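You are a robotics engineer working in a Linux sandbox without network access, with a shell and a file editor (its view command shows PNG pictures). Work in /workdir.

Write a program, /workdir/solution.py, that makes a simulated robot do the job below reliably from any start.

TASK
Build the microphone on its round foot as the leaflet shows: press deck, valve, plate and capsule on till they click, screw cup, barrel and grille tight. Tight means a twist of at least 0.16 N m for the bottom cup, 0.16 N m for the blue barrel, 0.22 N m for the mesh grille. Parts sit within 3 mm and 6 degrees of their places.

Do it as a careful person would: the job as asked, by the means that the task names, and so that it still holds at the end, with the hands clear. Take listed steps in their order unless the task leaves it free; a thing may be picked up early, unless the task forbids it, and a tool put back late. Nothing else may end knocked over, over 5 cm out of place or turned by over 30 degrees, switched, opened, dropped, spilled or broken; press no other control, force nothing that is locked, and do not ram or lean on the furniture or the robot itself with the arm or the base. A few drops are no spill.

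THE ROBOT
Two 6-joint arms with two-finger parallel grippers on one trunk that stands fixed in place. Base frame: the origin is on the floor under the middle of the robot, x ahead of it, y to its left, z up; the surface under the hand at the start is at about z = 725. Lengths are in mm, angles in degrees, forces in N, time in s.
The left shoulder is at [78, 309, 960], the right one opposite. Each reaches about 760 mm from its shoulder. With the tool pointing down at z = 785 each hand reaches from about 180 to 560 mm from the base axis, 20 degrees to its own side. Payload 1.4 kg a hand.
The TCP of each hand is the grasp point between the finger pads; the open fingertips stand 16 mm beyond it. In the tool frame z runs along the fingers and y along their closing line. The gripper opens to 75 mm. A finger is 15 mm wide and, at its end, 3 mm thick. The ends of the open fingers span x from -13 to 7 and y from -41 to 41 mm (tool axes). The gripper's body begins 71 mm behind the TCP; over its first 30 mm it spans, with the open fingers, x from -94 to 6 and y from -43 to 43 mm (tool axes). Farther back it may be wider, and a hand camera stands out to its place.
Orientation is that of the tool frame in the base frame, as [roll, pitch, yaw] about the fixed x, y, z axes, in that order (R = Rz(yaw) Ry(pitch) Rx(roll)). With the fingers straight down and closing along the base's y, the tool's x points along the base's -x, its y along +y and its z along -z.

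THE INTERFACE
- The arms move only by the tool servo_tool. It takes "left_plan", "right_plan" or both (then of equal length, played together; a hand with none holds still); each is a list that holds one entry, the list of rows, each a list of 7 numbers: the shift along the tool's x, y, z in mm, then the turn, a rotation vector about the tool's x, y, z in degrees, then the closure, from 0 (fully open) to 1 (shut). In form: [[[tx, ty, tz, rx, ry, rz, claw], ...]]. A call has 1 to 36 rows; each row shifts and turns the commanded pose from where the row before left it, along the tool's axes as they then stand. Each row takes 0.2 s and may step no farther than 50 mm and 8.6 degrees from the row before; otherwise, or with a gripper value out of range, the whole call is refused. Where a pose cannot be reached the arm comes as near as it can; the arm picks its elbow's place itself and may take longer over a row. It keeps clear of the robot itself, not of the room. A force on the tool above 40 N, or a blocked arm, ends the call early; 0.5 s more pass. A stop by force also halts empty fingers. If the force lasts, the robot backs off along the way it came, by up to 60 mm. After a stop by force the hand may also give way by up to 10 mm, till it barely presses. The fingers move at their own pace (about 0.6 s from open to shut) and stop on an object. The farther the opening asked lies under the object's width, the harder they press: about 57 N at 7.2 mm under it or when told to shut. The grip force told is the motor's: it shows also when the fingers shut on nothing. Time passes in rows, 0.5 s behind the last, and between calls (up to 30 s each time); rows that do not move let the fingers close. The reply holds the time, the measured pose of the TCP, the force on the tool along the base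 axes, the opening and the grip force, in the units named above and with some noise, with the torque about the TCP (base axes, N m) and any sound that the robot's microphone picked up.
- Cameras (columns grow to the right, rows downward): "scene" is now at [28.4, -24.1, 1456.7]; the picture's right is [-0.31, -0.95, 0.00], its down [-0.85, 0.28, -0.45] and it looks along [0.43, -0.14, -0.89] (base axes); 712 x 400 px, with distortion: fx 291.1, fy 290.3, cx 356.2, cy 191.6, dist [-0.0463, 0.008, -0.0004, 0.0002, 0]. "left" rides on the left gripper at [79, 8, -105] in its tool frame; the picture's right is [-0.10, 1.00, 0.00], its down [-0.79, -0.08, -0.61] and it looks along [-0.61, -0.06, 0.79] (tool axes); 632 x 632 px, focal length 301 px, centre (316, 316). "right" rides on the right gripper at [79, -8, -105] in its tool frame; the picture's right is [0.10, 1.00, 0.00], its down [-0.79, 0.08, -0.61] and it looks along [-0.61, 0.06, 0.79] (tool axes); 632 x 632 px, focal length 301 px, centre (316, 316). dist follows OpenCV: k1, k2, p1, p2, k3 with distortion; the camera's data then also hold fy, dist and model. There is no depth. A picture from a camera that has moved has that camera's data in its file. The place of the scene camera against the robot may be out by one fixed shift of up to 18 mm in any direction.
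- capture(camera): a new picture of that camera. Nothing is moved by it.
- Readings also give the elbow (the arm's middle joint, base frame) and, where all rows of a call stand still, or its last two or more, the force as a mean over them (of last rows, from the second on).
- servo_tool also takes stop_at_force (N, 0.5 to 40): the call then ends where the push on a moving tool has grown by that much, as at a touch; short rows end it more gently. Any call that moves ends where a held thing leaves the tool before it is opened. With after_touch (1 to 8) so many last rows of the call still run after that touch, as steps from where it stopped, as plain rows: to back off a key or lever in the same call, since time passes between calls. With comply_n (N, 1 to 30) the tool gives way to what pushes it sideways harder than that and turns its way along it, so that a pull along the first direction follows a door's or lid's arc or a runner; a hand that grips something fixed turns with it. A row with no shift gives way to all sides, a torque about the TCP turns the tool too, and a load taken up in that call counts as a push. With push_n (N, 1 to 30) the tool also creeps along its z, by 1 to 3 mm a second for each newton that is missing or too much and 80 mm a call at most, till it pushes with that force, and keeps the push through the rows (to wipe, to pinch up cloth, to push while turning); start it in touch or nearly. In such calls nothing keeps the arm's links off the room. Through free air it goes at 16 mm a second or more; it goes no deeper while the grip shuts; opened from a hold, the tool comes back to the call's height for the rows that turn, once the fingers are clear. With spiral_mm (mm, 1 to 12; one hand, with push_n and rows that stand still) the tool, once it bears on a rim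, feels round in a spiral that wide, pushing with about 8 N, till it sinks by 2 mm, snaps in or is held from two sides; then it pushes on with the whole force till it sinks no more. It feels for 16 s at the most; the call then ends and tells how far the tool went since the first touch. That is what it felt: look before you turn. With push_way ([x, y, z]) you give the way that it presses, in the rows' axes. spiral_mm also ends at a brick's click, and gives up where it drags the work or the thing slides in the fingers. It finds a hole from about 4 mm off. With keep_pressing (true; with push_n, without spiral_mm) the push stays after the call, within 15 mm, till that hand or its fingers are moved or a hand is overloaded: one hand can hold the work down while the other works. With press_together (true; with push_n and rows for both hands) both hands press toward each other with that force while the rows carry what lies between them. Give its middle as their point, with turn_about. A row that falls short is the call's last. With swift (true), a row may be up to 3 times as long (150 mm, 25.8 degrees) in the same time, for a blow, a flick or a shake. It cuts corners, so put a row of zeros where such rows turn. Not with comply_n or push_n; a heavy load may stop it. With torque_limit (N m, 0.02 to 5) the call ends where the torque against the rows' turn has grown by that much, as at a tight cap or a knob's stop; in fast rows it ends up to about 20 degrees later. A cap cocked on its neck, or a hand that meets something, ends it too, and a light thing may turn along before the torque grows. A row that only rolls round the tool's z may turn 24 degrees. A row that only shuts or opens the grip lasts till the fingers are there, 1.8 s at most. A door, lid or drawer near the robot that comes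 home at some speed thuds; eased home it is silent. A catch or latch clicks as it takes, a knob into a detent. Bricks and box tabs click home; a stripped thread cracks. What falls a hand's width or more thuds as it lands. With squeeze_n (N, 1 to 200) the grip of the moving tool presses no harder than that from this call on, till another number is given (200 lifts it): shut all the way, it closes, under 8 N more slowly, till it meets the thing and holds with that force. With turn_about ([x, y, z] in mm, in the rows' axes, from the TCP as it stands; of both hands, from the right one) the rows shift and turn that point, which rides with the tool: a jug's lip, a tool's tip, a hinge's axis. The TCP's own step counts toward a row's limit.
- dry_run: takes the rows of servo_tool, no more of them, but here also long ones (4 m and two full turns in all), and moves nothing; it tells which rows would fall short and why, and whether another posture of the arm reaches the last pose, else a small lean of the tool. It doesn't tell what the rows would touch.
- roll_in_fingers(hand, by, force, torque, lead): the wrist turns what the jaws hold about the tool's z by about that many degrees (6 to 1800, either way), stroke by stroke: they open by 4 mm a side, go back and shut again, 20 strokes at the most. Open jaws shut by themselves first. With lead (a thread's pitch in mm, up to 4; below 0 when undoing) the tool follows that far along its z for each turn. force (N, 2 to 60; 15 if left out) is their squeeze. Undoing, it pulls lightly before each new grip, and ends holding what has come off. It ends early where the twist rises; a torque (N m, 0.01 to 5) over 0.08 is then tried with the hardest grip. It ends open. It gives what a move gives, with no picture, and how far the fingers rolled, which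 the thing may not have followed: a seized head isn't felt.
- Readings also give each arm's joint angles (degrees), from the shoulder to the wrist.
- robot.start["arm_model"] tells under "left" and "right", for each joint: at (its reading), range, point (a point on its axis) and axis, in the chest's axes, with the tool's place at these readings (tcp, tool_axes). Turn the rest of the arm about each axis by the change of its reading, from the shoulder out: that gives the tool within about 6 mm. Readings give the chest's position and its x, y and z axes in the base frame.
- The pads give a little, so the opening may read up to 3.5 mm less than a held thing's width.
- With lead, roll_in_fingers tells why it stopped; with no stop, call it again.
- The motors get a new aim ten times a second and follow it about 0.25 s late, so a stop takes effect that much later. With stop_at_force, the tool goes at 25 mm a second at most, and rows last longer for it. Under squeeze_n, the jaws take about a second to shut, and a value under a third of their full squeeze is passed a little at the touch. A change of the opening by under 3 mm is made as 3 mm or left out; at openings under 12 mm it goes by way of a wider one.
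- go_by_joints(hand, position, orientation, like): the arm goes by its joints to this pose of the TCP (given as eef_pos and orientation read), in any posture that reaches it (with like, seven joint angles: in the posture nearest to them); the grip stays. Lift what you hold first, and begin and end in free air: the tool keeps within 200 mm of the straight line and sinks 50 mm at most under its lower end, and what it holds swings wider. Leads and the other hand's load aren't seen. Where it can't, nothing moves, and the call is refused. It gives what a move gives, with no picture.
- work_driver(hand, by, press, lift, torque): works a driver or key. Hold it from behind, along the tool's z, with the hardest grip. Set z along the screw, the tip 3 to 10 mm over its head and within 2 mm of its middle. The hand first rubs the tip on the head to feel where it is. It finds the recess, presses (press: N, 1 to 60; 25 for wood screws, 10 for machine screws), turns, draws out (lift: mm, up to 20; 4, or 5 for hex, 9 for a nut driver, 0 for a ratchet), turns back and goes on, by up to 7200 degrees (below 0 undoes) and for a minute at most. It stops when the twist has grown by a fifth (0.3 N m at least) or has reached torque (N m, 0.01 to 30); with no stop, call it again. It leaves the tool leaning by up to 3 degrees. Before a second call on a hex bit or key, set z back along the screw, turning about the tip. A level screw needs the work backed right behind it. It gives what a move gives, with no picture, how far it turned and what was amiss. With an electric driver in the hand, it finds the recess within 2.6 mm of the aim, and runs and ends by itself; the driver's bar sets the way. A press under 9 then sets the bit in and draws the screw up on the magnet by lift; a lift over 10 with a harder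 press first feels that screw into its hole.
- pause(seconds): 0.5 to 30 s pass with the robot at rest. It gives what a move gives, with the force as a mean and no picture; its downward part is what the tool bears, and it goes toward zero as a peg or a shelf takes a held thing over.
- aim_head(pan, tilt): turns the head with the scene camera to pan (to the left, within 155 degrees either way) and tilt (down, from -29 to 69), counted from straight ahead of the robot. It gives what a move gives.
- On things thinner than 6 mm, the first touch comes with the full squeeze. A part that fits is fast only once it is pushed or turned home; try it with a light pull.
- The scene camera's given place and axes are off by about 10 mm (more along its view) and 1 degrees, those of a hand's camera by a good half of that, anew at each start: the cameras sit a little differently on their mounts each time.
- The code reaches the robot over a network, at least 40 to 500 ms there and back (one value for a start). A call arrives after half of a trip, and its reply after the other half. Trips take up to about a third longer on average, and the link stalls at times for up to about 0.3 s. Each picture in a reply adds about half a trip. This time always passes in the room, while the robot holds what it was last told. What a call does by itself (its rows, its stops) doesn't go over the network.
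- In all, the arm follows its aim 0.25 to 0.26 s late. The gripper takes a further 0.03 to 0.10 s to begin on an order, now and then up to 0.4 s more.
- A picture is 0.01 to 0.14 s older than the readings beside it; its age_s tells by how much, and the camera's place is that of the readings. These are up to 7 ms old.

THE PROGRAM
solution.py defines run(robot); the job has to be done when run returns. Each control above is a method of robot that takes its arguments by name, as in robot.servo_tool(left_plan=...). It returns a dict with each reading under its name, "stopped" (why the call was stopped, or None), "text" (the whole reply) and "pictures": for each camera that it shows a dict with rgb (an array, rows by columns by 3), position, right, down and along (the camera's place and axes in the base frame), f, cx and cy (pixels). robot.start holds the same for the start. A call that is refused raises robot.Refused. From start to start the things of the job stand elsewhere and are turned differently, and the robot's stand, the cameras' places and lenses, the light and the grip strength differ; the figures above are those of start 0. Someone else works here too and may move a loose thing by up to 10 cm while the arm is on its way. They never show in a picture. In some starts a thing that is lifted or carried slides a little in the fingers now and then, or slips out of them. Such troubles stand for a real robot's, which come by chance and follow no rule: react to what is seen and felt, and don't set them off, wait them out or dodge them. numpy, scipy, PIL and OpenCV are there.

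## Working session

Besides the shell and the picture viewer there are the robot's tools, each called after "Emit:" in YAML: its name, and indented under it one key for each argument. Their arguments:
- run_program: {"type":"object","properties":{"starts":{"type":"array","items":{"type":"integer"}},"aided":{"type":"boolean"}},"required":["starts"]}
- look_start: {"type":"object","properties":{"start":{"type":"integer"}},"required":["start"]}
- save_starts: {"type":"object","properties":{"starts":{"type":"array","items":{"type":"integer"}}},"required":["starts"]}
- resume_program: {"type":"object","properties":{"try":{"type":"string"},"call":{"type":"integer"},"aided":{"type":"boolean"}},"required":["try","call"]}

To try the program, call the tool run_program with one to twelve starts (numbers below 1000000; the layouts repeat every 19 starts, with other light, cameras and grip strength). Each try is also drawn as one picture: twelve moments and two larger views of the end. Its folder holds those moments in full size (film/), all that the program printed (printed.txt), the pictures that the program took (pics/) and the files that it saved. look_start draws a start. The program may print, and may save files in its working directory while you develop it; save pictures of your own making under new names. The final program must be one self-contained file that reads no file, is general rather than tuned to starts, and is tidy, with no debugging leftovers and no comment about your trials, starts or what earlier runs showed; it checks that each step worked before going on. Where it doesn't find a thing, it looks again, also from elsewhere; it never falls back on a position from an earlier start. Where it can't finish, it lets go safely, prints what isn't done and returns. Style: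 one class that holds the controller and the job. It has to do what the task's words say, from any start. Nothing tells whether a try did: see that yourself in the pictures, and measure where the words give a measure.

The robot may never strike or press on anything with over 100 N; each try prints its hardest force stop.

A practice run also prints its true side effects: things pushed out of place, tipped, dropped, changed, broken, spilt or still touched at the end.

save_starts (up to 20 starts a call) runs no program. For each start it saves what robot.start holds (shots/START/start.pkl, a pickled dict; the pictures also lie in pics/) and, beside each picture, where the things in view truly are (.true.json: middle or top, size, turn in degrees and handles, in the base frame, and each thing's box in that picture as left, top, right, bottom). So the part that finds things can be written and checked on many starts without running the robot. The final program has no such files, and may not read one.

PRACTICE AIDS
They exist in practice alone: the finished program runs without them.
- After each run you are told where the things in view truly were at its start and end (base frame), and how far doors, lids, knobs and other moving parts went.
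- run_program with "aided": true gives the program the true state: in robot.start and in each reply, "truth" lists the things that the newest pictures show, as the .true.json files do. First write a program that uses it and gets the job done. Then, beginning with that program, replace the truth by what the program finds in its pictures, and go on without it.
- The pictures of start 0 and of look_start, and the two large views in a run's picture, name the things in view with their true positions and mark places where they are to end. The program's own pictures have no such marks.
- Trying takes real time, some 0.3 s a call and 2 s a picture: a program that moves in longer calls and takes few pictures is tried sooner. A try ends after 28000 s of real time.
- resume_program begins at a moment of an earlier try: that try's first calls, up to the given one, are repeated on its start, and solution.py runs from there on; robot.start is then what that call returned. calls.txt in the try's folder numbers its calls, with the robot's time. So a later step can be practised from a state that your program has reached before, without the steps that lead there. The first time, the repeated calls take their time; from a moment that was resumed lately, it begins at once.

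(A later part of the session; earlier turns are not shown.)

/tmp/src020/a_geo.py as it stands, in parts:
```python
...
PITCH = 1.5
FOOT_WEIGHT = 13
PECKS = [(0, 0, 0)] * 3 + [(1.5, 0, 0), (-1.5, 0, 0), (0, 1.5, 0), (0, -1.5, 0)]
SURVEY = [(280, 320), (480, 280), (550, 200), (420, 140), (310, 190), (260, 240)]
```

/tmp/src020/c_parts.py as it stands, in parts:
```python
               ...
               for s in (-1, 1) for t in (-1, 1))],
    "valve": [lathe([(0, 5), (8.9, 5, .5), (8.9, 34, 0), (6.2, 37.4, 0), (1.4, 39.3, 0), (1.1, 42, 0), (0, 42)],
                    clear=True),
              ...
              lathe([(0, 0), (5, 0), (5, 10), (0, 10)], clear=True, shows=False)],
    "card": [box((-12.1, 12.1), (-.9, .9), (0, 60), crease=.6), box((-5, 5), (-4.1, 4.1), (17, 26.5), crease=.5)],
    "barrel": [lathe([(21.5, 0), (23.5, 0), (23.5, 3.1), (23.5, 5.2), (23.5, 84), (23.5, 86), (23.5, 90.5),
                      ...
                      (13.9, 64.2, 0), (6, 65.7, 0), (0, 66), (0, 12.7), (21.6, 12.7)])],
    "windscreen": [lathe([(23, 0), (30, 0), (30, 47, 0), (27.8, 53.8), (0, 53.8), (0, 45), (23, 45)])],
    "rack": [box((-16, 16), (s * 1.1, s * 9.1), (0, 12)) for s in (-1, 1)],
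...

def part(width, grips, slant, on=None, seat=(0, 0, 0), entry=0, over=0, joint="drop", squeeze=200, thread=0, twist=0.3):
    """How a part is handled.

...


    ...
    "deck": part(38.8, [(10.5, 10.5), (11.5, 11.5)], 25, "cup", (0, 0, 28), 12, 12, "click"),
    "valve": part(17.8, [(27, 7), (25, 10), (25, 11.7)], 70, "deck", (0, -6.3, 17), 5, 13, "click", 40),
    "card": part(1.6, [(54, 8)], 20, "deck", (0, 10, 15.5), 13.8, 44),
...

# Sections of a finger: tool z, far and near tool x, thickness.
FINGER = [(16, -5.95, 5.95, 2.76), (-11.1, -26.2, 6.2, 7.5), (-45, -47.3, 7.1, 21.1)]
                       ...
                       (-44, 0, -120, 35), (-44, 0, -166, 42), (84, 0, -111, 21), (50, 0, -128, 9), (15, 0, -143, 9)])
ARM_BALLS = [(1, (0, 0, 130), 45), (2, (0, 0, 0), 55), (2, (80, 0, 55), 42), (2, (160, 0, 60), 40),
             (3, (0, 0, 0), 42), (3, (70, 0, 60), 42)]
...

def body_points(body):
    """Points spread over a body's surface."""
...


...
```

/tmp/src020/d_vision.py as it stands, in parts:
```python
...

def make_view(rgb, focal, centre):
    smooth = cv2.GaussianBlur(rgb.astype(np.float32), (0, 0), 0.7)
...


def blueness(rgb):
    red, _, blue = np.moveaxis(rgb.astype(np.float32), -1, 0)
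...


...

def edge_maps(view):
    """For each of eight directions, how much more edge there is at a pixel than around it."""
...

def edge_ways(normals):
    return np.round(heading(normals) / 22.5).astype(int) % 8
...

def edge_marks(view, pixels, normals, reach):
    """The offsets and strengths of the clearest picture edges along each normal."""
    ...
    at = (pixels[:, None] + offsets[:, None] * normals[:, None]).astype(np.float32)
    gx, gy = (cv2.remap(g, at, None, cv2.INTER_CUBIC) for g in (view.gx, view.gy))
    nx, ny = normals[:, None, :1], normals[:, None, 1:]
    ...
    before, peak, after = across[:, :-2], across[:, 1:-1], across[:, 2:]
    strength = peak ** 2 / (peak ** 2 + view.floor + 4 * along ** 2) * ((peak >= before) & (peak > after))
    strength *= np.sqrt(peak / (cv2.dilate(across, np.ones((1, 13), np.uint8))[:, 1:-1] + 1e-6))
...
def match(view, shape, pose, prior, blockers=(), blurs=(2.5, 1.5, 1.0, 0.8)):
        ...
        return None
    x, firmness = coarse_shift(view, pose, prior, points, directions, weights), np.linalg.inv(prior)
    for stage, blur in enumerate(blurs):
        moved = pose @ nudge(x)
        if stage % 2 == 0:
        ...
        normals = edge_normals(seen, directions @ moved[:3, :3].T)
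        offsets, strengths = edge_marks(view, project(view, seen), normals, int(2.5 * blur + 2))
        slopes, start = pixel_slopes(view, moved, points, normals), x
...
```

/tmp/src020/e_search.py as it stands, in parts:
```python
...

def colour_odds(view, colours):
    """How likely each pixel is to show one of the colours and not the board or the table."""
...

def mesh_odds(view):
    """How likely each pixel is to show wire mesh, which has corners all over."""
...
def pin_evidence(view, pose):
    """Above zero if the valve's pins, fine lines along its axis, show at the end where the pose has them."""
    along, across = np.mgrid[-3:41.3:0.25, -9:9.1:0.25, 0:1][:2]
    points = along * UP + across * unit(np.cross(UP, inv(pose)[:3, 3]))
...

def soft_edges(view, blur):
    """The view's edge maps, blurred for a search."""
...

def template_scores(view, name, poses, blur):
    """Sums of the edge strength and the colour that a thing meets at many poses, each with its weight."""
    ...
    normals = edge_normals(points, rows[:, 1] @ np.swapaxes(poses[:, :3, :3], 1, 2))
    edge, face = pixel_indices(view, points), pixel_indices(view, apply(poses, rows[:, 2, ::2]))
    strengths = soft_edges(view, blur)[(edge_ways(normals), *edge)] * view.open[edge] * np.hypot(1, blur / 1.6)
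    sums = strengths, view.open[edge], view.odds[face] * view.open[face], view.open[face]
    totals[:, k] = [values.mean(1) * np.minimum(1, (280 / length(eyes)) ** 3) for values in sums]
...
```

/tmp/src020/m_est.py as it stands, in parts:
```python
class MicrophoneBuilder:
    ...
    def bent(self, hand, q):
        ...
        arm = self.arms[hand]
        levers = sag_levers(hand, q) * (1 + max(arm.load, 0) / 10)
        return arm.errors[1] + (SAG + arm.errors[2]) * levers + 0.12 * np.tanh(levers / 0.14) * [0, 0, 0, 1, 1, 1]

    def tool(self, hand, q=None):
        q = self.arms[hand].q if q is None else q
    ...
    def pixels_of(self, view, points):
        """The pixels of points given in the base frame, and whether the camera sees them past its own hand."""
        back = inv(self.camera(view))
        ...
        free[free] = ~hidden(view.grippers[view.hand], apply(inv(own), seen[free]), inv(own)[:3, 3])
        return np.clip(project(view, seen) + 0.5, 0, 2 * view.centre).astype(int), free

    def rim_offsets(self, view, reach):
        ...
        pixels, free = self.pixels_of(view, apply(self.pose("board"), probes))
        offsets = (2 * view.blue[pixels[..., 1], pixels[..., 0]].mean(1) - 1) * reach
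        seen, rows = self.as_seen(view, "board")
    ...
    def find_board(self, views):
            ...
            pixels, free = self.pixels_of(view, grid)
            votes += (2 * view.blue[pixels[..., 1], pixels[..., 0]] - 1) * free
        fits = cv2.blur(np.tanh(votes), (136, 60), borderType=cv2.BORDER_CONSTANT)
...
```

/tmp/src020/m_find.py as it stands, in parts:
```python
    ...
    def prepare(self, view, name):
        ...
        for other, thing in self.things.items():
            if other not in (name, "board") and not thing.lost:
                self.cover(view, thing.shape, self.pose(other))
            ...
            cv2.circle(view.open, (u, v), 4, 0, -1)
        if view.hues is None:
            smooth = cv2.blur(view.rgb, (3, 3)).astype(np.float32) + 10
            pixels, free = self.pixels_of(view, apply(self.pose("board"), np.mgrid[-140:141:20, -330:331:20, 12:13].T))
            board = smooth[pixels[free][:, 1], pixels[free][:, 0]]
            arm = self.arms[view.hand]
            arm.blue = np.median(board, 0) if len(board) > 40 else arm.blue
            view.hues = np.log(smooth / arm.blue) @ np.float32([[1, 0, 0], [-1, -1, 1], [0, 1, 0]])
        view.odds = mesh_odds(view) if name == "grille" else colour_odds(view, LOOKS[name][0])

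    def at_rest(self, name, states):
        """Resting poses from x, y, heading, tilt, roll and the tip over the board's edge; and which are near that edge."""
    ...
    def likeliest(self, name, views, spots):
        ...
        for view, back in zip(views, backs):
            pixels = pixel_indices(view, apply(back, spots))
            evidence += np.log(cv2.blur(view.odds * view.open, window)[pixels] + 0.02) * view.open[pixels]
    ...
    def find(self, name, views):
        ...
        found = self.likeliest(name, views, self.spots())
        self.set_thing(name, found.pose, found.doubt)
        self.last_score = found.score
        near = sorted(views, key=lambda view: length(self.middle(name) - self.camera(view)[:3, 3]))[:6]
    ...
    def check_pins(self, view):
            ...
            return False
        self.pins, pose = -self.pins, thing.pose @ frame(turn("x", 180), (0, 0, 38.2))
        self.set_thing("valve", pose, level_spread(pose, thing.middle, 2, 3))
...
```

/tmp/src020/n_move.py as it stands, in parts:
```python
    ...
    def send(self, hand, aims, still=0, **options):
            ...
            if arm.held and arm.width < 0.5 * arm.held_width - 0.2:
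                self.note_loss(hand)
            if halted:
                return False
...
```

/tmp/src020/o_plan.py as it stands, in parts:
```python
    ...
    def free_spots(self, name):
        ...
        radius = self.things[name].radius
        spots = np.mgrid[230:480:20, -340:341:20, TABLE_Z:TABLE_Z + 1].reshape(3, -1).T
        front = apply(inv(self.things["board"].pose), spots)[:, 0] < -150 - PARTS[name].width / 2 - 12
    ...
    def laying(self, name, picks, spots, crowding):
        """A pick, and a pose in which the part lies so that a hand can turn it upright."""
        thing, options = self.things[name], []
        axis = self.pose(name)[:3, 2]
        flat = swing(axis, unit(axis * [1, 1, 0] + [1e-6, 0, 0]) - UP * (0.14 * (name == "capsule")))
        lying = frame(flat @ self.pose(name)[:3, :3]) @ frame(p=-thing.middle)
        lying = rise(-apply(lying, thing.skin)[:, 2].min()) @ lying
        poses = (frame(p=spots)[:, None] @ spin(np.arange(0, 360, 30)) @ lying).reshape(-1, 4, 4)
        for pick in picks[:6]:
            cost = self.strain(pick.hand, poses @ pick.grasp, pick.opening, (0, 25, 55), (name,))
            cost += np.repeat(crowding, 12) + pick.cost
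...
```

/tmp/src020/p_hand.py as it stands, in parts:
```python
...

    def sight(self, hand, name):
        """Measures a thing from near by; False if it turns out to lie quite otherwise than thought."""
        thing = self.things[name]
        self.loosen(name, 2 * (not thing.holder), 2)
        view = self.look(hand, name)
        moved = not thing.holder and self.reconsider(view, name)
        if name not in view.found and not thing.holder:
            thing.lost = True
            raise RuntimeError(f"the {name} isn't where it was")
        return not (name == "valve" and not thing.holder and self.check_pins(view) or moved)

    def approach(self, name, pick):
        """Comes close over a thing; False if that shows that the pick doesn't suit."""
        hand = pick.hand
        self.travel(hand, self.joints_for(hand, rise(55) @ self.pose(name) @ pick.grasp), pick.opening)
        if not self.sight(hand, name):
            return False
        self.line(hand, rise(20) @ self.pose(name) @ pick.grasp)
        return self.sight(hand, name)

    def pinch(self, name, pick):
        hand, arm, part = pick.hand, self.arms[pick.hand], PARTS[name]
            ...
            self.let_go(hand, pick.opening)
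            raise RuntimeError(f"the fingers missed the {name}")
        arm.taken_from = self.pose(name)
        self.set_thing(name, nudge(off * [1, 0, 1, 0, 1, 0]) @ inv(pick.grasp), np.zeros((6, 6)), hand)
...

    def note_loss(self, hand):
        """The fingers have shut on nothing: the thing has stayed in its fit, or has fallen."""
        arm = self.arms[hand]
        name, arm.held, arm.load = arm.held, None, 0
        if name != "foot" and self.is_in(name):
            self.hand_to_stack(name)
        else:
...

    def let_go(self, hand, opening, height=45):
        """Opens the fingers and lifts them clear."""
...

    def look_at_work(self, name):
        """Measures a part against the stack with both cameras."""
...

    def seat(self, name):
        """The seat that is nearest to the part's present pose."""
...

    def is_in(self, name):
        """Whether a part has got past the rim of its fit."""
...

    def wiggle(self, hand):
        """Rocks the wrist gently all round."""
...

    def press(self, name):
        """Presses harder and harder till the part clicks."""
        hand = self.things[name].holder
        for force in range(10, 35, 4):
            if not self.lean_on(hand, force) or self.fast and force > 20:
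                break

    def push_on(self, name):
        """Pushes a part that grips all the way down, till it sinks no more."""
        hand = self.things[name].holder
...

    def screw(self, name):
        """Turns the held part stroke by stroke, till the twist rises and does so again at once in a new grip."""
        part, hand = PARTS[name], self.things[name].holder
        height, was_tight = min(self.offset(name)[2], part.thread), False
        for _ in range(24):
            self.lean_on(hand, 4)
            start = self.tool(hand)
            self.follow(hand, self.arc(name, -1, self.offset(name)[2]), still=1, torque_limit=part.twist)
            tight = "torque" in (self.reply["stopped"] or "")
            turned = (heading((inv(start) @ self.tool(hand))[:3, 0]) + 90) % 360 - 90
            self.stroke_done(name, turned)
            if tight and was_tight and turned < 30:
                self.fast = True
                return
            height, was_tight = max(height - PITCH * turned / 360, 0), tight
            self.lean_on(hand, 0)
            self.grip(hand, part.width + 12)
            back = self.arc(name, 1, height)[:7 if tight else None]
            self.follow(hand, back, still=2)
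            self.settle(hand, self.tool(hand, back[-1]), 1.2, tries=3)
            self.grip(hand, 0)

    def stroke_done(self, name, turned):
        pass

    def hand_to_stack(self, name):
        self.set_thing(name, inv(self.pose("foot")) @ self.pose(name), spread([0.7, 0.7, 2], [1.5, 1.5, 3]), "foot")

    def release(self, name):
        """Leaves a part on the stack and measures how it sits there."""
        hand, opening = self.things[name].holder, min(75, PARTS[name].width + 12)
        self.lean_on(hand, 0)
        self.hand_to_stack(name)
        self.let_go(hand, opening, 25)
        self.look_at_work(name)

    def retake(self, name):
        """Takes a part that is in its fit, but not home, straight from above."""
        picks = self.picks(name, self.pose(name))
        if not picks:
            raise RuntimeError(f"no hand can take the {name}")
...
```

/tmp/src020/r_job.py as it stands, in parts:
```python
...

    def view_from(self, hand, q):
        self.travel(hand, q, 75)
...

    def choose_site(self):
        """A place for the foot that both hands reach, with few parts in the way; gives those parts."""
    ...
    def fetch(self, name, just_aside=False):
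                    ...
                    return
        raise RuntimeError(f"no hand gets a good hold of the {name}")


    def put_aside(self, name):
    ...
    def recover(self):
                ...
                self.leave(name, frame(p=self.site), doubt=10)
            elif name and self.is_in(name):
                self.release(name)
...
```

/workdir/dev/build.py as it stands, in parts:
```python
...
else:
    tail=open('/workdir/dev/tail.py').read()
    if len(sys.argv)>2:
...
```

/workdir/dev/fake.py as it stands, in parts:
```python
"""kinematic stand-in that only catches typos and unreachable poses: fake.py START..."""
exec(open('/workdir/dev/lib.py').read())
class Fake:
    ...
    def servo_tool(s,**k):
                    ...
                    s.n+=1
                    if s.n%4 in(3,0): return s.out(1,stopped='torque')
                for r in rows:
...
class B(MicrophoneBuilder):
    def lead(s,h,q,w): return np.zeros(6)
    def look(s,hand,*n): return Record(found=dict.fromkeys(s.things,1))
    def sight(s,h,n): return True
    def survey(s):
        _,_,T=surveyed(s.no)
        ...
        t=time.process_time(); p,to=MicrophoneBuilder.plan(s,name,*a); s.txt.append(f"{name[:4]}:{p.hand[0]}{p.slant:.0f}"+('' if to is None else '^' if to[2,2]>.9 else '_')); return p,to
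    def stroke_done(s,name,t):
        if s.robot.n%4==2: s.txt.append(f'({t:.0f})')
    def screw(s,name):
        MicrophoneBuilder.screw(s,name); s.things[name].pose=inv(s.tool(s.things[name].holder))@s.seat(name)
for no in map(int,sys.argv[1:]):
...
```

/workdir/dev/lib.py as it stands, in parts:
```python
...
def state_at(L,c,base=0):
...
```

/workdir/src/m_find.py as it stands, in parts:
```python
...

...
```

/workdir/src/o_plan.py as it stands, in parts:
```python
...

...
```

```bash
cd /workdir; cat > /tmp/e1.py <<'E'
import sys; sys.path.insert(0,'/workdir/dev')
from ed import *
# ---- memory
between('d_vision.py','def make_view(','def blueness(','''def gradients(rgb):
    smooth = cv2.GaussianBlur(rgb.astype(np.float32), (0, 0), 0.7)
    return cv2.Scharr(smooth, -1, 1, 0, scale=1 / 32), cv2.Scharr(smooth, -1, 0, 1, scale=1 / 32)


def make_view(rgb, focal, centre):
    grain = np.percentile(length(gradients(rgb)[0][::5, ::5]), 30)
    return Record(rgb=rgb, focal=focal, centre=centre, floor=max(3, 4 * grain) ** 2, maps={}, found={})


''')
between('d_vision.py','def edge_maps(view):','def edge_ways(','''def edge_maps(view, blur=0):
    """For each of eight directions, how much more edge there is at a pixel than around it, in hundredths."""
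    if blur not in view.maps:
        if blur:
            maps = [cv2.GaussianBlur(np.float32(m), (0, 0), blur) * np.hypot(1, blur / 1.6) for m in edge_maps(view)]
        else:
            gx, gy = gradients(view.rgb)
            xx, xy, yy = (np.einsum("ijk,ijk->ij", a, b) for a, b in ((gx, gx), (gx, gy), (gy, gy)))
            maps = []
            for angle in np.arange(8) * np.pi / 8:
                c, s = np.float32(np.cos(angle)), np.float32(np.sin(angle))
                across = c * c * xx + 2 * c * s * xy + s * s * yy
                strength = 100 * across / (across + np.float32(1.5 * view.floor) + 6 * (xx + yy - across))
                maps.append(cv2.GaussianBlur(strength, (0, 0), 1.2) - cv2.blur(strength, (17, 17)))
        view.maps[blur] = np.array([m.round().astype(np.int8) for m in maps])
    return view.maps[blur]


''')
between('d_vision.py','def edge_ways(','def edge_marks(','''def pixel_indices(view, pixels):
    return tuple(np.moveaxis(np.clip(pixels + 0.5, 0, 2 * view.centre).astype(int), -1, 0)[::-1])


def map_scores(view, pixels, normals, blur=0):
    ways = np.round(heading(normals) / 22.5).astype(int) % 8
    return edge_maps(view, blur)[(ways, *pixel_indices(view, pixels))] / np.float32(100)


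''')
sub('d_vision.py','def edge_marks(view, pixels, normals, reach):','def edge_marks(slopes, floor, pixels, normals, reach):')
sub('d_vision.py','for g in (view.gx, view.gy))','for g in slopes)')
sub('d_vision.py','peak ** 2 + view.floor + 4','peak ** 2 + floor + 4')
sub('d_vision.py','''np.linalg.inv(prior)
    for stage''','''np.linalg.inv(prior)
    shading = gradients(view.rgb)
    for stage''')
sub('d_vision.py','edge_marks(view, project(view, seen)','edge_marks(shading, view.floor, project(view, seen)')
sub('d_vision.py','def edge_marks(slopes,','def edge_marks(shading,')
sub('d_vision.py','for g in slopes)','for g in shading)')
between('e_search.py','def soft_edges(','def template_scores(','')
sub('e_search.py','''    edge, face = pixel_indices(view, points), pixel_indices(view, apply(poses, rows[:, 2, ::2]))
    strengths = soft_edges(view, blur)[(edge_ways(normals), *edge)] * view.open[edge] * np.hypot(1, blur / 1.6)
''','''    pixels = project(view, points)
    edge, face = pixel_indices(view, pixels), pixel_indices(view, project(view, apply(poses, rows[:, 2, ::2])))
    strengths = map_scores(view, pixels, normals, blur) * view.open[edge]
''')
between('e_search.py','def colour_odds(','def mesh_odds(','''def colour_odds(view, colours, blue):
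    """How likely each pixel is to show one of the colours and not the board, which has that blue, or the table."""
    hues = cv2.transform(np.log((cv2.blur(view.rgb, (3, 3)) + np.float32(10)) / blue),
                         np.float32([[1, -1, 0], [0, -1, 1], [0, 1, 0]]))

    def density(colour):
        mean, deviation = np.float32(COLOURS[colour])
        off = cv2.transform(hues, np.c_[np.diag(1 / deviation), -mean / deviation])
        return np.exp(-0.5 * np.einsum("ijk,ijk->ij", off, off)) / np.sqrt(deviation.prod())
    own = sum(map(density, colours))
    return own / (own + density("board") + density("table") + 2)


''')
between('m_find.py','        if view.hues is None:','    def at_rest(','''        pixels, free = self.pixels_of(view, apply(self.pose("board"), np.mgrid[-140:141:20, -330:331:20, 12:13].T))
        arm = self.arms[view.hand]
        if free.sum() > 40:
            arm.blue = np.median(view.rgb[pixels][free], 0).astype(np.float32) + 10
        view.odds = mesh_odds(view) if name == "grille" else colour_odds(view, LOOKS[name][0], arm.blue)

''')
sub('m_find.py','pixel_indices(view, apply(back, spots))','pixel_indices(view, project(view, apply(back, spots)))')
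sub('m_est.py','return np.clip(project(view, seen) + 0.5, 0, 2 * view.centre).astype(int), free','return pixel_indices(view, project(view, seen)), free')
sub('m_est.py','view.blue[pixels[..., 1], pixels[..., 0]].mean(1)','view.blue[pixels].mean(1)')
sub('m_est.py','view.blue[pixels[..., 1], pixels[..., 0]] - 1','view.blue[pixels] - 1')
sub('m_est.py','"""The pixels of points given','"""The pixel indices of points given')
# ---- models
between('c_parts.py','    "valve": [lathe(','    "card": [','''    "valve": [lathe([(0, 6), (7.2, 6, .5), (8.9, 8, 0), (8.9, 37, 0), (7.3, 40, 0), (4, 41.7, 0), (1.6, 42.2, 0),
                     (1.2, 45, 0), (0, 45)], clear=True),
              lathe([(0, 13.5), (7.2, 13.5), (7.2, 14.4), (5.9, 14.4, .3), (5.9, 31.4, .3), (7.2, 31.4),
                     (7.2, 32.3), (0, 32.3)]),
              lathe([(0, 36.2), (7.2, 36.2), (7.2, 39.3, 0), (5, 40.6, 0), (0, 41.2)]),
              lathe([(0, 0), (5, 0), (5, 13.5), (0, 13.5)], clear=True, shows=False)],
''')
between('c_parts.py','    "windscreen": [lathe(','    "rack":','''    "windscreen": [lathe([(23, 0), (28.1, 0), (30, 4, 0), (30, 41.2, 0), (27.25, 49), (18, 51.9, 0), (9, 53.5, 0),
                          (0, 54), (0, 45), (23, 45)])],
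''')
sub('e_search.py','np.mgrid[-3:41.3:0.25,','np.mgrid[0.5:45.3:0.25,')
sub('m_find.py','(0, 0, 38.2)','(0, 0, 45.8)')
sub('c_parts.py','part(17.8, [(27, 7), (25, 10), (25, 11.7)], 70, "deck", (0, -6.3, 17), 5, 13,','part(17.8, [(30.5, 7), (28.5, 10), (28.5, 11.7)], 70, "deck", (0, -6.3, 17), 6, 13,')
E
python /tmp/e1.py && cat > /tmp/v3.py <<'E'
exec(open('/tmp/cl.py').read())
def make(rg,zb,zs,rm,m1,m2,ra,g0,g1):
    return [lathe([(0, zb), (7.2, zb, .5), (rg, zb+2, 0), (rg, zs, 0), (7.3, 40, 0), (4, 41.7, 0), (1.6, 42.2, 0),(1.2, 45, 0), (0, 45)], clear=True),
              lathe([(0, m1), (rm, m1), (rm, m1+.9), (ra, m1+.9, .3), (ra, m2, .3), (rm, m2),(rm, m2+.9), (0, m2+.9)]),
              lathe([(0, g0), (rm, g0), (rm, g1, 0), (5, 40.6, 0), (0, 41.2)]),
              lathe([(0, 0), (5, 0), (5, 13.5), (0, 13.5)], clear=True, shows=False)]
es=sorted([e for e in CL['valve'] if e['d']<190 and e['holder']!='foot'],key=lambda e:e['d'])[:90:3]; es.sort(key=lambda e:e['run'])
for e in es: e['pose']=e['pose']@rise(-3.5)
vs=[fitted(e,'valve') for e in es]; print([round(float(v.score),2) for v in vs]); vs=[v for v in vs if v.score>.38]
p=dict(rg=8.9,zb=6,zs=37,rm=7.2,m1=13.5,m2=31.4,ra=5.9,g0=36.2,g1=39.3)
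p=tune('valve',make,p,dict(rg=.3,zb=.5,zs=1,rm=.3,m2=.4,ra=.3,g0=.5,g1=.7),vs,3)
E
OMP_NUM_THREADS=1 python /tmp/v3.py
```

```text
[0.44, 0.4, 0.62, 0.53, 0.43, 0.52, 0.48, 0.46, 0.43, 0.44, 0.45, 0.52, 0.51, 0.51, 0.5, 0.46, 0.5, 0.55, 0.41, 0.42, 0.45, 0.43, 0.44, 0.45, 0.37, 0.43, 0.41, 0.38, 0.44, 0.43]
0 0.454 {'rg': 8.88, 'zb': 6.0, 'zs': 36.23, 'rm': 7.34, 'm1': 13.5, 'm2': 30.81, 'ra': 5.84, 'g0': 36.15, 'g1': 39.97}
1 0.464 {'rg': 9.15, 'zb': 5.5, 'zs': 35.46, 'rm': 7.24, 'm1': 13.5, 'm2': 31.21, 'ra': 5.84, 'g0': 36.38, 'g1': 40.0}
2 0.465 {'rg': 9.14, 'zb': 5.83, 'zs': 35.46, 'rm': 7.2, 'm1': 13.5, 'm2': 31.21, 'ra': 5.84, 'g0': 36.38, 'g1': 40.0}
```

```bash
cd /workdir; cat > /tmp/e2.py <<'E'
import sys; sys.path.insert(0,'/workdir/dev')
from ed import *
sub('c_parts.py','(8.9, 8, 0), (8.9, 37, 0)','(9, 8, 0), (9, 36, 0)')
sub('c_parts.py','(5.9, 31.4, .3), (7.2, 31.4),\n                     (7.2, 32.3), (0, 32.3)','(5.9, 31.2, .3), (7.2, 31.2),\n                     (7.2, 32.1), (0, 32.1)')
sub('c_parts.py','(0, 36.2), (7.2, 36.2), (7.2, 39.3, 0), (5, 40.6, 0), (0, 41.2)','(0, 36.3), (7.2, 36.3), (7.2, 40, 0), (5, 40.8, 0), (0, 41.2)')
sub('m_find.py','(0, 0, 45.8)','(0, 0, 45.6)')
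between('c_parts.py','def part(','# Sections of a finger','''def part(width, grips, slant, on=None, seat=(0, 0, 0), rims=(0,), over=0, joint="drop", squeeze=200):
    """How a part is handled.

    grips: height on its axis and tool z of the pinch, best first. slant: the most that the tool may stand
    off its axis. seat: its place in the frame of the part that it goes on. rims, over: how far above the
    seat it has to get past a rim, and is clear of the work."""
    return Record(**locals(), entry=rims[0], thread=4.6 * (joint == "screw"))


PARTS = {
    "foot": part(25.2, [(37.6, 3)], 50),
    "cup": part(47, [(12, 8), (13, 10.5)], 0, "foot", (0, 0, 40.4), [8.6], 9, "screw"),
    "transformer": part(27.8, [(17, 11), (19, 11), (12, 8)], 40, "cup", (0, 0, 18), [10], 10),
    "deck": part(38.8, [(10.5, 10.5), (11.5, 11.5)], 25, "cup", (0, 0, 28), [12], 12, "click"),
    "valve": part(17.8, [(30.5, 7), (28.5, 10), (28.5, 11.7)], 70, "deck", (0, -6.3, 17), [6], 13, "click", 40),
    "card": part(1.6, [(54, 8)], 20, "deck", (0, 10, 15.5), [13.8], 46),
    "barrel": part(47, [(76, 2), (66, 2), (54, 2)], 0, "cup", (0, 0, 18), [39.3, 25.3], 86, "screw"),
    "plate": part(38.8, [(12.5, 12.5), (11.5, 11.5)], 15, "barrel", (0, 0, 102.4), [5.6], 6, "click"),
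    "capsule": part(29.8, [(25, 7), (25, 11.5), (25, 13.5)], 90, "plate", (0, 0, 14.5), [8.5], 9, "click"),
    "ring": part(49.8, [(5.5, 12), (7, 12.5), (8, 13)], 25, "barrel", (0, 0, 90.5), [26.4], 67),
    "grille": part(47, [(30, 3), (40, 3)], 0, "barrel", (0, 0, 99.5), [17.4], 58, "screw"),
    "windscreen": part(60, [(24, 3), (34, 3)], 20, "grille", (0, 0, 21), [36], 45, "push", 15),
}

''')
between('c_parts.py','ARM_BALLS = ','def body_points','''ARM_BALLS = [(1, (0, 0, 130), 36), (2, (0, 0, 0), 55), (2, (80, 0, 55), 42), (2, (160, 0, 60), 46),
             (3, (0, 0, 0), 50), (3, (70, 0, 60), 50)]

# What stands around the board: the robot's platform, mast and shoulders, the leaflet, and the clutter on both sides.
SURROUNDINGS = [box((-200, 190), (-420, 420), (600, 905)), box((-60, 50), (-45, 45), (895, 1500)),
                *(lathe([(0, -65), (70, -65), (70, 40), (0, 40)], frame(p=SHOULDERS[hand])) for hand in HANDS),
                box((745, 900), (-400, 400), (600, 1050)), box((330, 760), (350, 700), (600, 800)),
                box((330, 760), (-700, -392), (600, 756))]


''')
sub('a_geo.py','FOOT_WEIGHT = 13\n','TWIST = 0.5\nFOOT_WEIGHT = 13\n')
sub('m_est.py','''        levers = sag_levers(hand, q) * (1 + max(arm.load, 0) / 10)
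''','''        levers = sag_levers(hand, q)
        if arm.load:
            levers = levers + joint_torques(hand, q, arm.load_point, -UP * arm.load) / 1000
''')
sub('m_find.py','''        self.things[name].lost = not any([self.observe(self.revisit(view), name) for view in near]) or found.score < 0.15
''','''        seen = any([self.observe(self.revisit(view), name) for view in near])
        self.things[name].lost = found.score < (0.15 if seen else 0.25)
''')
sub('m_find.py','True if one of them confirms it.','True if the best guess is good enough.')
# ---- plan
sub('o_plan.py','np.mgrid[230:480:20,','np.mgrid[260:480:20,')
between('o_plan.py','        thing, options = self.things[name], []\n        axis','            cost = self.strain(pick.hand, poses','''        thing, options = self.things[name], []
        for pick in [pick for pick in picks if abs(pick.slant) > 25][:6]:
            up = -unit(pick.grasp[:3, 2] * [1, 1, 0])
            lying = frame(turn("y", 8 * (name == "capsule")) @ [UP, np.cross(up, UP), up]) @ frame(p=-thing.middle)
            lying = rise(-apply(lying, thing.skin)[:, 2].min()) @ lying
            poses = (frame(p=spots)[:, None] @ spin(np.arange(0, 360, 30)) @ lying).reshape(-1, 4, 4)
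''')
# ---- hand
between('p_hand.py','    def sight(','    def approach(','''    def sight(self, hand, name):
        """Measures a thing from near by; False if it turns out to lie quite otherwise than thought."""
        thing = self.things[name]
        self.loosen(name, 2 * (not thing.holder), 2)
        view = self.look(hand, name)
        if thing.holder:
            return True
        moved = self.reconsider(view, name)
        if name not in view.found:
            self.lose(name, "isn't where it was")
        return not (name == "valve" and self.check_pins(view) or moved)

    def lose(self, name, why):
        """Gives up the estimate of a thing, which has to be sought anew."""
        if self.things[name].holder:
            self.fallen.add(name)
        self.set_thing(name, self.pose(name), spread(30, 30))
        self.things[name].lost = True
        raise RuntimeError(f"the {name} {why}")

''')
sub('p_hand.py','''            raise RuntimeError(f"the fingers missed the {name}")
''','''            self.lose(name, "isn't between the fingers")
''')
between('p_hand.py','    def note_loss(','    def let_go(','''    def lean_on(self, hand, force, q=None):
        """Sets the downward force on the held part, from a posture or else from where the arm has got to."""
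        arm = self.arms[hand]
        arm.load, arm.load_point = -force, self.things[arm.held].pose[:3, 3]
        arm.way = np.sign(joint_torques(hand, arm.q, arm.load_point, -force * UP)) * [0, 1, 1, 0, 0, 0]
        change = (arm.motors if q is None else q) + self.lead(hand, arm.q, arm.way) - arm.aim
        n = int(np.abs(change).max() / 2) + 1
        return self.send(hand, [arm.aim + change * (k + 1) / n for k in range(n)])

''')
sub('n_move.py','''                self.note_loss(hand)
''','''                name, arm.held, arm.load = arm.held, None, 0
                self.lose(name, "has slipped out of the fingers")
''')
between('p_hand.py','    def look_at_work(','    def seat(','''    def look_at_work(self, *names):
        """Measures the stack and parts at it with both cameras; gives the best score of all that was seen."""
        first, second = (self.look(hand, *self.fitted, *names).found for hand in HANDS)
        return {name: max(first.get(name, 0), second.get(name, 0)) for name in {*first, *second}}

''')
between('p_hand.py','    def is_in(','    def wiggle(','''    def is_in(self, name, rim):
        """Whether a part has got past a rim of its fit."""
        return PARTS[name].on in self.fitted and length(self.offset(name)[:2]) < 4.5 and self.offset(name)[2] < rim - 2.5

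    def bring(self, name):
        """Brings the held part over its seat, with the other hand's camera looking on."""
        part, thing, hand = PARTS[name], self.things[name], self.things[name].holder
        seat, work = self.work_postures(name)
        self.travel(hand, work[1])
        self.watch(OTHER[hand], apply(seat, UP * part.entry), work)
        self.loosen(name, 0.5, 1)
        self.loosen("foot", 1, 0)
        if not any(fitted in self.look_at_work(name) for fitted in self.fitted[:2]):
            self.lose("foot", "isn't where it was")
        if part.over > part.entry + 8:
            self.line(hand, self.tool_at_seat(name, part.over + 5))
            self.look_at_work(name)
            self.settle(hand, self.tool_at_seat(name, part.over + 4), 1, thing.pose[:3, 3])

    def enter(self, name, rim):
        """Lowers the held part past a rim; where it comes down on that, it is lifted and tried a little aside."""
        part, thing, hand = PARTS[name], self.things[name], self.things[name].holder
        for shift in PECKS:
            self.line(hand, self.tool_at_seat(name, rim + 5), step=10)
            self.look_at_work(name)
            self.dip(hand, frame(p=shift) @ self.tool_at_seat(name, rim), thing.pose[:3, 3], 2.5)
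            if self.is_in(name, rim) or length((self.offset(name) - shift)[:2]) < 2:
                self.line(hand, self.tool_at_seat(name, rim - 7), step=3)
                for force in (4, 9)[:1 + (part.joint in ("click", "push"))]:
                    if not (self.fast or self.is_in(name, rim)):
                        self.lean_on(hand, force)
                        self.wiggle(hand)
                self.loosen(name, 1, 2)
                self.look_at_work(name)
                if self.fast or self.is_in(name, rim):
                    return
                self.lean_on(hand, 0)
            self.line(hand, self.tool_at_seat(name, rim + 8), step=10)
            self.look_at_work(name)
        raise RuntimeError(f"the {name} doesn't go in")

''')
between('p_hand.py','    def press(','    def push_on(','''    def press(self, name):
        """Presses harder and harder, square to the seat, till the part clicks."""
        hand = self.things[name].holder
        q = self.joints_for(hand, self.tool_at_seat(name, self.offset(name)[2]))
        for force in range(10, 35, 4):
            if self.fast or not self.lean_on(hand, force, q):
                break

''')
between('p_hand.py','    def screw(','    def hand_to_stack(','''    def screw(self, name):
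        """Turns the held part stroke by stroke; where the twist rises, it is tightened in a fresh grip."""
        part, hand = PARTS[name], self.things[name].holder
        height = min(self.offset(name)[2], part.thread)
        for _ in range(24):
            self.lean_on(hand, 4)
            start = self.tool(hand)
            free = self.follow(hand, self.arc(name, -1, self.offset(name)[2]), still=1, torque_limit=TWIST / 2)
            turned = (heading((inv(start) @ self.tool(hand))[:3, 0]) + 90) % 360 - 90
            self.stroke_done(name, turned)
            height = max(height - PITCH * turned / 360, 0)
            self.lean_on(hand, 0)
            self.grip(hand, part.width + 12)
            if not free:
                self.get_in_step(hand)
                self.loosen("foot", 2, 0)
                self.look_at_work()
            back = self.arc(name, 1, height)[:None if free else 4]
            self.follow(hand, back, still=2)
            self.settle(hand, self.tool(hand, back[-1]), 1.2, tries=3)
            self.grip(hand, 0)
            if not free and self.tighten(hand):
                self.fast = True
                return

    def tighten(self, hand):
        """Winds the twist up slowly, bearing down so that the foot stays; True if the thread stands it."""
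        self.lean_on(hand, 14)
        aim = self.arms[hand].aim
        for roll in np.arange(2, 10):
            self.send(hand, [aim + np.eye(6)[5] * roll], still=2)
            self.twist_done(hand, roll)
            if self.reply[hand + "_torque"][2] > TWIST:
                break
        return self.reply[hand + "_torque"][2] > 0.8 * TWIST

    def stroke_done(self, name, turned):
        pass

    def twist_done(self, hand, roll):
        pass

''')
between('p_hand.py','    def hand_to_stack(',None,'''    def stack(self, name, pose, doubt):
        self.set_thing(name, inv(self.pose("foot")) @ pose, doubt, "foot")

    def release(self, name):
        """Leaves a part on the stack and measures how it sits there."""
        hand = self.things[name].holder
        self.lean_on(hand, 0)
        self.stack(name, self.pose(name), spread([0.7, 0.7, 2], [1.5, 1.5, 3]))
        self.let_go(hand, min(75, PARTS[name].width + 12), 25)
        if name not in self.look_at_work(name) and not self.fast:
            self.lose(name, "isn't to be seen in its fit")

    def retake(self, name):
        """Takes a part that is in its fit, but not home, straight from above."""
        picks = self.picks(name, self.pose(name))
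        if not picks:
            raise RuntimeError(f"no hand can take the {name}")
        pick = min(picks, key=lambda pick: pick.cost + 2 * abs(pick.slant))
        self.approach(name, pick)
        self.pinch(name, pick)

    def confirm(self, name):
        """Checks that a part is home; one that is fast there has its place for sure."""
        joint = PARTS[name].joint
        seated = length(self.offset(name)) < 2.8 and lean(self.pose(name)[:3, 2]) < 6
        if not {"click": self.fast, "screw": self.fast and seated}.get(joint, seated):
            self.fast = False
            raise RuntimeError(f"the {name} isn't home")
        if joint in ("click", "screw"):
            self.stack(name, self.seat(name), spread(0.15, [0.2, 0.2, 2]))
        self.fitted.append(name)
        self.fast = False

    def mount(self, name):
        """Fits a part, from wherever an earlier try has left it."""
        part, thing = PARTS[name], self.things[name]
        if thing.holder != "foot":
            self.fetch(name)
            self.bring(name)
            self.fast = False
            for rim in part.rims:
                self.enter(name, rim)
            if not self.fast:
                self.lower(name)
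            if part.joint == "drop" or self.fast or lean(-self.tool(thing.holder)[:3, 2]) > 20:
                self.release(name)
            if part.joint == "drop":
                return self.confirm(name)
        if not self.fast:
            if thing.holder == "foot":
                self.retake(name)
            {"click": self.press, "screw": self.screw, "push": self.push_on, "drop": self.lower}[part.joint](name)
            self.release(name)
        self.confirm(name)
''')
E
python /tmp/e2.py
```

```text
(no output)
```

```bash
cd /workdir; cat > /tmp/e3.py <<'E'
import sys; sys.path.insert(0,'/workdir/dev')
from ed import *
between('p_hand.py','    def mount(',None,'''    def mount(self, name):
        """Fits a part, from wherever an earlier try has left it."""
        part, thing = PARTS[name], self.things[name]
        if not thing.holder:
            self.fetch(name)
        if thing.holder in HANDS:
            self.bring(name)
            self.fast = False
            for rim in part.rims:
                self.enter(name, rim)
        elif not self.fast:
            self.retake(name)
        if not self.fast:
            self.lower(name)
        if part.joint == "click" and not self.fast and lean(-self.tool(thing.holder)[:3, 2]) > 20:
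            self.release(name)
            self.retake(name)
        if part.joint != "drop" and not self.fast:
            {"click": self.press, "screw": self.screw, "push": self.push_on}[part.joint](name)
        if thing.holder in HANDS:
            self.release(name)
        self.confirm(name)
''')
sub('p_hand.py','''            self.lose(name, "isn't between the fingers")
''','''            self.fallen.add(name)
            self.lose(name, "isn't between the fingers")
''')
sub('m_find.py','if other not in (name, "board") and not thing.lost:','if other not in (name, "board") and thing.holder != name and not thing.lost:')
sub('m_find.py','''        self.set_thing(name, found.pose, found.doubt)
        self.last''','''        if name in self.fitted:
            found.pose[:3, :3] = self.pose(name)[:3, :3]
        self.set_thing(name, found.pose, found.doubt)
        self.last''')
between('r_job.py','    def view_from(','    def choose_site(','''    def views_from(self, points):
        """Pictures from those viewpoints that the hands get to."""
        for hand, q in points:
            with suppress(RuntimeError):
                self.travel(hand, q, 75)
                yield self.photograph(hand)

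    def survey(self):
        """Finds the board and all things on and before it."""
        for scatter in (0, 35, 50):
            views = list(self.views_from(self.viewpoints(scatter)))
            for hand in HANDS * (not scatter):
                self.find_fingers([view for view in views if view.hand == hand][1::3])
            if "board" in self.things or self.find_board(views):
                for name in LOOKS:
                    if name not in self.things or self.things[name].lost:
                        self.find(name, views)
                if not any(self.things[name].lost for name in PARTS):
                    return
        if "board" not in self.things:
            raise RuntimeError("the parts board isn't to be seen")

    def find_on_stack(self, name):
        """Looks whether a part that was lost at the stack is in its fit."""
        part, last = PARTS[name], self.pose(name)
        if part.on not in self.fitted or length(self.offset(name)[:2]) > 30:
            return False
        seat = self.seat(name)
        self.stack(name, seat @ rise(part.thread), spread([0.7, 0.7, 3], [3, 3, 5]))
        for hand in HANDS:
            self.watch(hand, apply(seat, UP * part.entry), self.arms[OTHER[hand]].q[None])
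        if self.look_at_work(name).get(name, 0) < 0.4:
            self.set_thing(name, last, spread(30, 30))
            self.things[name].lost = True
        return not self.things[name].lost

    def locate(self, name):
        """Seeks a lost part, first where it was and then from farther and farther away."""
        last = self.middle(name)
        if self.find_on_stack(name):
            return
        for scatter in (0, 35, 50):
            points, views = self.viewpoints(scatter), []
            points.sort(key=lambda point: length(forward(*point)[:3, 3] - last - [30, 0, 0]))
            for view in self.views_from(points):
                views.append(view)
                self.observe(view, view.hand)
                if len(views) % 3 == 0 and self.find(name, views):
                    return
        raise RuntimeError(f"the {name} isn't to be seen")

''')
sub('r_job.py','''        hand = pick.hand
        if not self.approach''','''        hand = pick.hand
        self.travel(OTHER[hand], REST[OTHER[hand]], 75)
        if not self.approach''')
sub('r_job.py','elif name and self.is_in(name):','elif name and self.is_in(name, PARTS[name].entry):')
sub('r_job.py','''good hold of the {name}")

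''','''good hold of the {name}")
''')
# ---- dev harness
T='/workdir/dev/tail.py'
sub(T,"s.log.append((n, k, o, st)); s.t","s.log.append((n, k, dict(o, pictures={c: {a: b for a, b in p.items() if a != 'rgb'} for c, p in o.get('pictures', {}).items()}), st)); s.t")
sub(T,"def enter(s, name): MicrophoneBuilder.enter(s, name); s.rel(name, 'entered'); s.mark(name + '_in')","def enter(s, name, rim): MicrophoneBuilder.enter(s, name, rim); s.rel(name, 'entered'); s.mark(name + '_in')")
sub(T,"    def bring(s, name):","""    def twist_done(s, hand, roll):
        a = s.arms[hand]; T = s.robot.truth; f, p = T[FULL['foot']], T[FULL[a.held]]
        print(f'   twist {roll} J6 {a.motors[5]:.1f} lag {(a.aim - a.motors)[5]:.1f} F', a.force, s.reply[hand + '_torque'], 'foot', f['yaw'], f['centre'][:2], 'rel', (p['yaw'] - f['yaw']) % 360)
    def bring(s, name):""")
sub(T,"        if name != 'cup' or s.reply['stopped']: s.robot.capture(camera=OTHER[s.things[name].holder]); s.tr(name, 'foot')\n","        if s.reply['stopped']: s.tr(name, 'foot')\n")
sub(T,"print('> last mark', list(robot.marks)[-1:]);","print('> last mark', list(robot.marks)[-1:], robot.t, 'MB', __import__('resource').getrusage(0).ru_maxrss // 1024, 'cpu', round(time.process_time()));")
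L='/workdir/dev/lib.py'
sub(L,"def load_log(run): return pickle.load(open(glob.glob(f'/workdir/runs/{run}*/log.pkl')[0],'rb'))","""class Pic(dict):
    def __missing__(s,k): return np.array(Image.open(s['path']).convert('RGB'))
def load_log(run):
    f=glob.glob(f'/workdir/runs/{run}*/log.pkl')[0]; L=pickle.load(open(f,'rb'))
    files=[x for x in sorted(glob.glob(f[:-7]+'pics/*.png'),key=lambda x:int(x.split('/')[-1].split('_')[0])) if '/000_' not in x]
    caps=[x for x in L if x[0]=='capture']
    for x,p in zip(caps[::-1],files[::-1]):
        c=x[1]['camera']
        if 'rgb' not in x[2]['pictures'][c]: assert p.endswith(c+'.png'); x[2]['pictures'][c]=Pic(x[2]['pictures'][c],path=p)
    return L""")
F='/workdir/dev/fake.py'
sub(F,"if s.n%4 in(3,0): return","if s.n%3==0: return")
sub(F,"    def stroke_done(s,name,t):\n        if s.robot.n%4==2:","    def tighten(s,h): MicrophoneBuilder.tighten(s,h); return True\n    def stroke_done(s,name,t):\n        if s.robot.n%3==2:")
sub(F,"def look(s,hand,*n): return Record(found=dict.fromkeys(s.things,1))","def look(s,hand,*n): return Record(found=dict.fromkeys(s.things,1))\n    def press(s,name):\n        MicrophoneBuilder.press(s,name); assert s.fast")
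E
python /tmp/e3.py; (OMP_NUM_THREADS=1 python dev/fake.py 0 1 2 3 4 5 6 7 > /tmp/f1.txt 2>&1 &  OMP_NUM_THREADS=1 python dev/fake.py 8 9 10 11 12 13 14 15 17 > /tmp/f2.txt 2>&1; wait); cat /tmp/f1.txt /tmp/f2.txt | cut -c1-220
```

```text
Trouble: the left hand finds no clear way.
Trouble: the left hand finds no clear way.
Trouble: the left hand finds no clear way.
Trouble: the left hand finds no clear way.
Trouble: the left hand finds no clear way.
Trouble: the left hand finds no clear way.
Not done, as the tries with the valve are used up: valve, card, barrel, plate, capsule, ring, grille, windscreen.
0 caps:r98_ cup:l0 (150) tran:l15 deck:l0 valv:l98_ valv:l-60 valv:l-60 valv:l-60 valv:l-60 valv:l-60 valv:l-60 | sim 245.6 calls 122 cpu 90
Trouble: the barrel isn't home.
Trouble: the grille isn't home.
Trouble: the grille isn't home.
Trouble: the grille isn't home.
Trouble: the grille isn't home.
Trouble: the grille isn't home.
Trouble: the grille isn't home.
Not done, as the tries with the grille are used up: grille, windscreen.
1 plat:r0^ cup:l0 (150) tran:l0 deck:l22 valv:l-105_ valv:l68 card:l8 barr:l-75^ barr:l0 (150) (150) plat:r0 caps:r60 ring:r15 gril:l-52^ gril:l0 (45) (150) (150) (150) (150) (150) | sim 1137.6 calls 608 cpu 79
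The microphone is built.
2 cup:l22^ cup:l0 (150) tran:l0 deck:l0 valv:l68 card:l8 barr:l-60^ barr:l0 (150) plat:l8 caps:r-75 ring:r8 gril:r90_ gril:r52^ gril:r0 (150) wind:r8 | sim 762.6 calls 384 cpu 50
Trouble: the barrel isn't home.
The microphone is built.
3 plat:l-30^ cup:l0 (150) tran:l15 deck:l0 valv:l-68 card:l0 barr:l-105_ barr:l-60^ barr:l0 (150) (150) plat:l0 caps:l82 ring:r8 gril:r0 (150) wind:r15 | sim 795.9 calls 409 cpu 68
Trouble: the barrel isn't home.
The microphone is built.
4 plat:r0^ cup:l0 (150) tran:l15 deck:l0 valv:l-68 card:l0 barr:l68^ barr:l0 (150) (150) plat:r0 caps:r82 ring:r8 gril:r60^ gril:r0 (150) wind:r8 | sim 799.2 calls 408 cpu 40
Trouble: the barrel isn't home.
The microphone is built.
5 cup:l0 (150) tran:l0 deck:l0 valv:l-68 card:l0 barr:l-60^ barr:l0 (150) (150) plat:r0 caps:r112_ caps:l82 ring:r8 gril:r60^ gril:r0 (150) wind:r8 | sim 812.8 calls 410 cpu 65
Trouble: the barrel isn't home.
Trouble: the grille isn't home.
Trouble: the grille isn't home.
Trouble: the grille isn't home.
Trouble: the grille isn't home.
Trouble: the grille isn't home.
Trouble: the grille isn't home.
Not done, as the tries with the grille are used up: grille, windscreen.
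6 cup:l0 (150) tran:l30^ tran:l0 deck:l8 valv:l90_ valv:l68 card:l8 barr:l60^ barr:l0 (150) (150) plat:l15 caps:r-68 ring:r15 gril:r-38^ gril:r0 (150) (150) (150) (150) (150) (150) | sim 1110.8 calls 596 cpu 71
Trouble: the barrel isn't home.
The microphone is built.
7 caps:r-98_ cup:l0 (150) tran:l0 deck:l22 valv:l-60 card:l0 barr:l-60^ barr:l0 (150) (150) plat:l15 caps:r-75 ring:r8 gril:r-82_ gril:r-38^ gril:r0 (150) wind:r8 | sim 855.3 calls 431 cpu 46
Trouble: the barrel isn't home.
Trouble: the grille isn't home.
Trouble: the grille isn't home.
Trouble: the grille isn't home.
Trouble: the grille isn't home.
Trouble: the grille isn't home.
Trouble: the grille isn't home.
Not done, as the tries with the grille are used up: grille, windscreen.
8 plat:r0^ cup:l0 (150) tran:l0 deck:l8 valv:l98_ valv:l68 card:l8 barr:l68^ barr:l0 (150) (150) plat:r0 caps:r-75 ring:r15 gril:l-52^ gril:l0 (45) (150) (150) (150) (150) (150) | sim 1099.1 calls 597 cpu 97
Trouble: the barrel isn't home.
The microphone is built.
9 plat:r-30^ cup:l0 (150) tran:l0 deck:l8 valv:l90_ valv:l68 card:l8 barr:l-60^ barr:l0 (150) (150) plat:r0 caps:r82 ring:r8 gril:r60^ gril:r0 (150) wind:r8 | sim 812.8 calls 418 cpu 70
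Trouble: the barrel isn't home.
Trouble: the grille isn't home.
Trouble: the grille isn't home.
Trouble: the grille isn't home.
Trouble: the grille isn't home.
Trouble: the grille isn't home.
Trouble: the grille isn't home.
Not done, as the tries with the grille are used up: grille, windscreen.
10 plat:r0^ cup:l30^ cup:l0 (150) tran:l30^ tran:l0 deck:l0 valv:r-60 card:l8 barr:l-60^ barr:l0 (105) (150) plat:r0 caps:r98_ caps:r82 ring:r8 gril:r60^ gril:r0 (150) (150) (150) (150) (150) (150) | sim 1129.7 calls 613
Trouble: the barrel isn't home.
The microphone is built.
11 caps:l98_ cup:l0 (150) tran:l-8 deck:l0 valv:l-68 card:l8 barr:l-98_ barr:l-60^ barr:l0 (150) (150) plat:r0 caps:l82 ring:r8 gril:r60^ gril:r0 (150) wind:r8 | sim 841.5 calls 421 cpu 59
Trouble: the barrel isn't home.
The microphone is built.
12 cup:l0 (150) tran:l30^ tran:l0 deck:l0 valv:l0 card:l8 barr:l-75^ barr:l0 (150) (150) plat:r0 caps:r-82 ring:r22 gril:r-90_ gril:r52^ gril:r0 (150) wind:r8 | sim 814.4 calls 416 cpu 55
Trouble: the grille isn't home.
Trouble: the grille isn't home.
Trouble: the grille isn't home.
Trouble: the grille isn't home.
Trouble: the grille isn't home.
Trouble: the grille isn't home.
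Not done, as the tries with the grille are used up: grille, windscreen.
13 cup:l0 (150) tran:l0 deck:l0 valv:l68 card:l0 barr:l68^ barr:l0 (150) plat:r0 caps:r-75 ring:r15 gril:r60^ gril:r0 (150) (150) (150) (150) (150) (150) | sim 973.2 calls 530 cpu 31
Trouble: the barrel isn't home.
The microphone is built.
14 plat:r0^ cup:l0 (150) tran:l15 deck:l0 valv:l112_ valv:l-68 card:l8 barr:l-60^ barr:l0 (150) (150) plat:r0 caps:l-68 ring:r8 gril:r-38^ gril:r0 (150) wind:r8 | sim 844.9 calls 425 cpu 71
Trouble: the barrel isn't home.
The microphone is built.
15 caps:r-98_ cup:l0 (150) tran:l0 deck:l0 valv:l112_ valv:l68 card:l8 barr:l-75^ barr:l0 (97) (150) plat:r0 caps:r82 ring:r8 gril:r60^ gril:r0 (150) wind:r-15 | sim 800.9 calls 417 cpu 64
Trouble: the barrel isn't home.
The microphone is built.
17 plat:l0^ cup:l0 (150) tran:l8 deck:l8 valv:l90_ valv:l68 card:l0 barr:l-90_ barr:l-60^ barr:l0 (150) (150) plat:l8 caps:r82 ring:r15 gril:r-45^ gril:r0 (150) wind:r15 | sim 851.2 calls 432 cpu 67
```

```bash
cd /workdir; sed -i 's/        MicrophoneBuilder.screw(s,name); s.things/        MicrophoneBuilder.screw(s,name); s.lean_on(s.things[name].holder,0); s.things/' dev/fake.py; cat > /tmp/f3.py <<'E'
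import sys,traceback
src=open('/workdir/dev/fake.py').read().split('for no in map')[0]
exec(src)
class C(B):
    def route(s,hand,goal,width):
        try: return B.route(s,hand,goal,width)
        except RuntimeError:
            print([f.name for f in traceback.extract_stack()[-5:-1]],s.arms[hand].q,goal,s.tool(hand)[:3,3],s.tool(hand,goal)[:3,3])
            path=fill([s.arms[hand].q,goal],8); m,r=s.balls(hand,path,width); d=s.room_at(m)-r
            print(d.min(1)); print(d.argmin(1),len(r)); raise KeyError
f=Fake(); b=f.b=C(f); b.no=0; b.txt=[]
try: b.build()
except KeyError: pass
E
OMP_NUM_THREADS=1 python /tmp/f3.py
```

```text
['mount', 'fetch', 'approach', 'travel'] [  16.96    7.43   55.65   28.49    7.33 -103.15] [ 24.75   3.64  57.4   25.68 -30.08  83.95] [277.61 344.07 785.35] [274.62 349.56 797.65]
[ 12.34  14.99  18.31  22.27  26.8   23.27  20.05   4.44 -10.5  -14.34 -14.53 -15.71 -17.86 -20.96 -24.91 -29.59 -34.87 -40.57 -46.49 -33.81 -20.49  -8.32   1.18  11.1   19.63]
[46 46 46 46 46 52 52 59 59 59 59 59 59 59 59 59 59 59 59 59 59 59 60 60 59] 68
```

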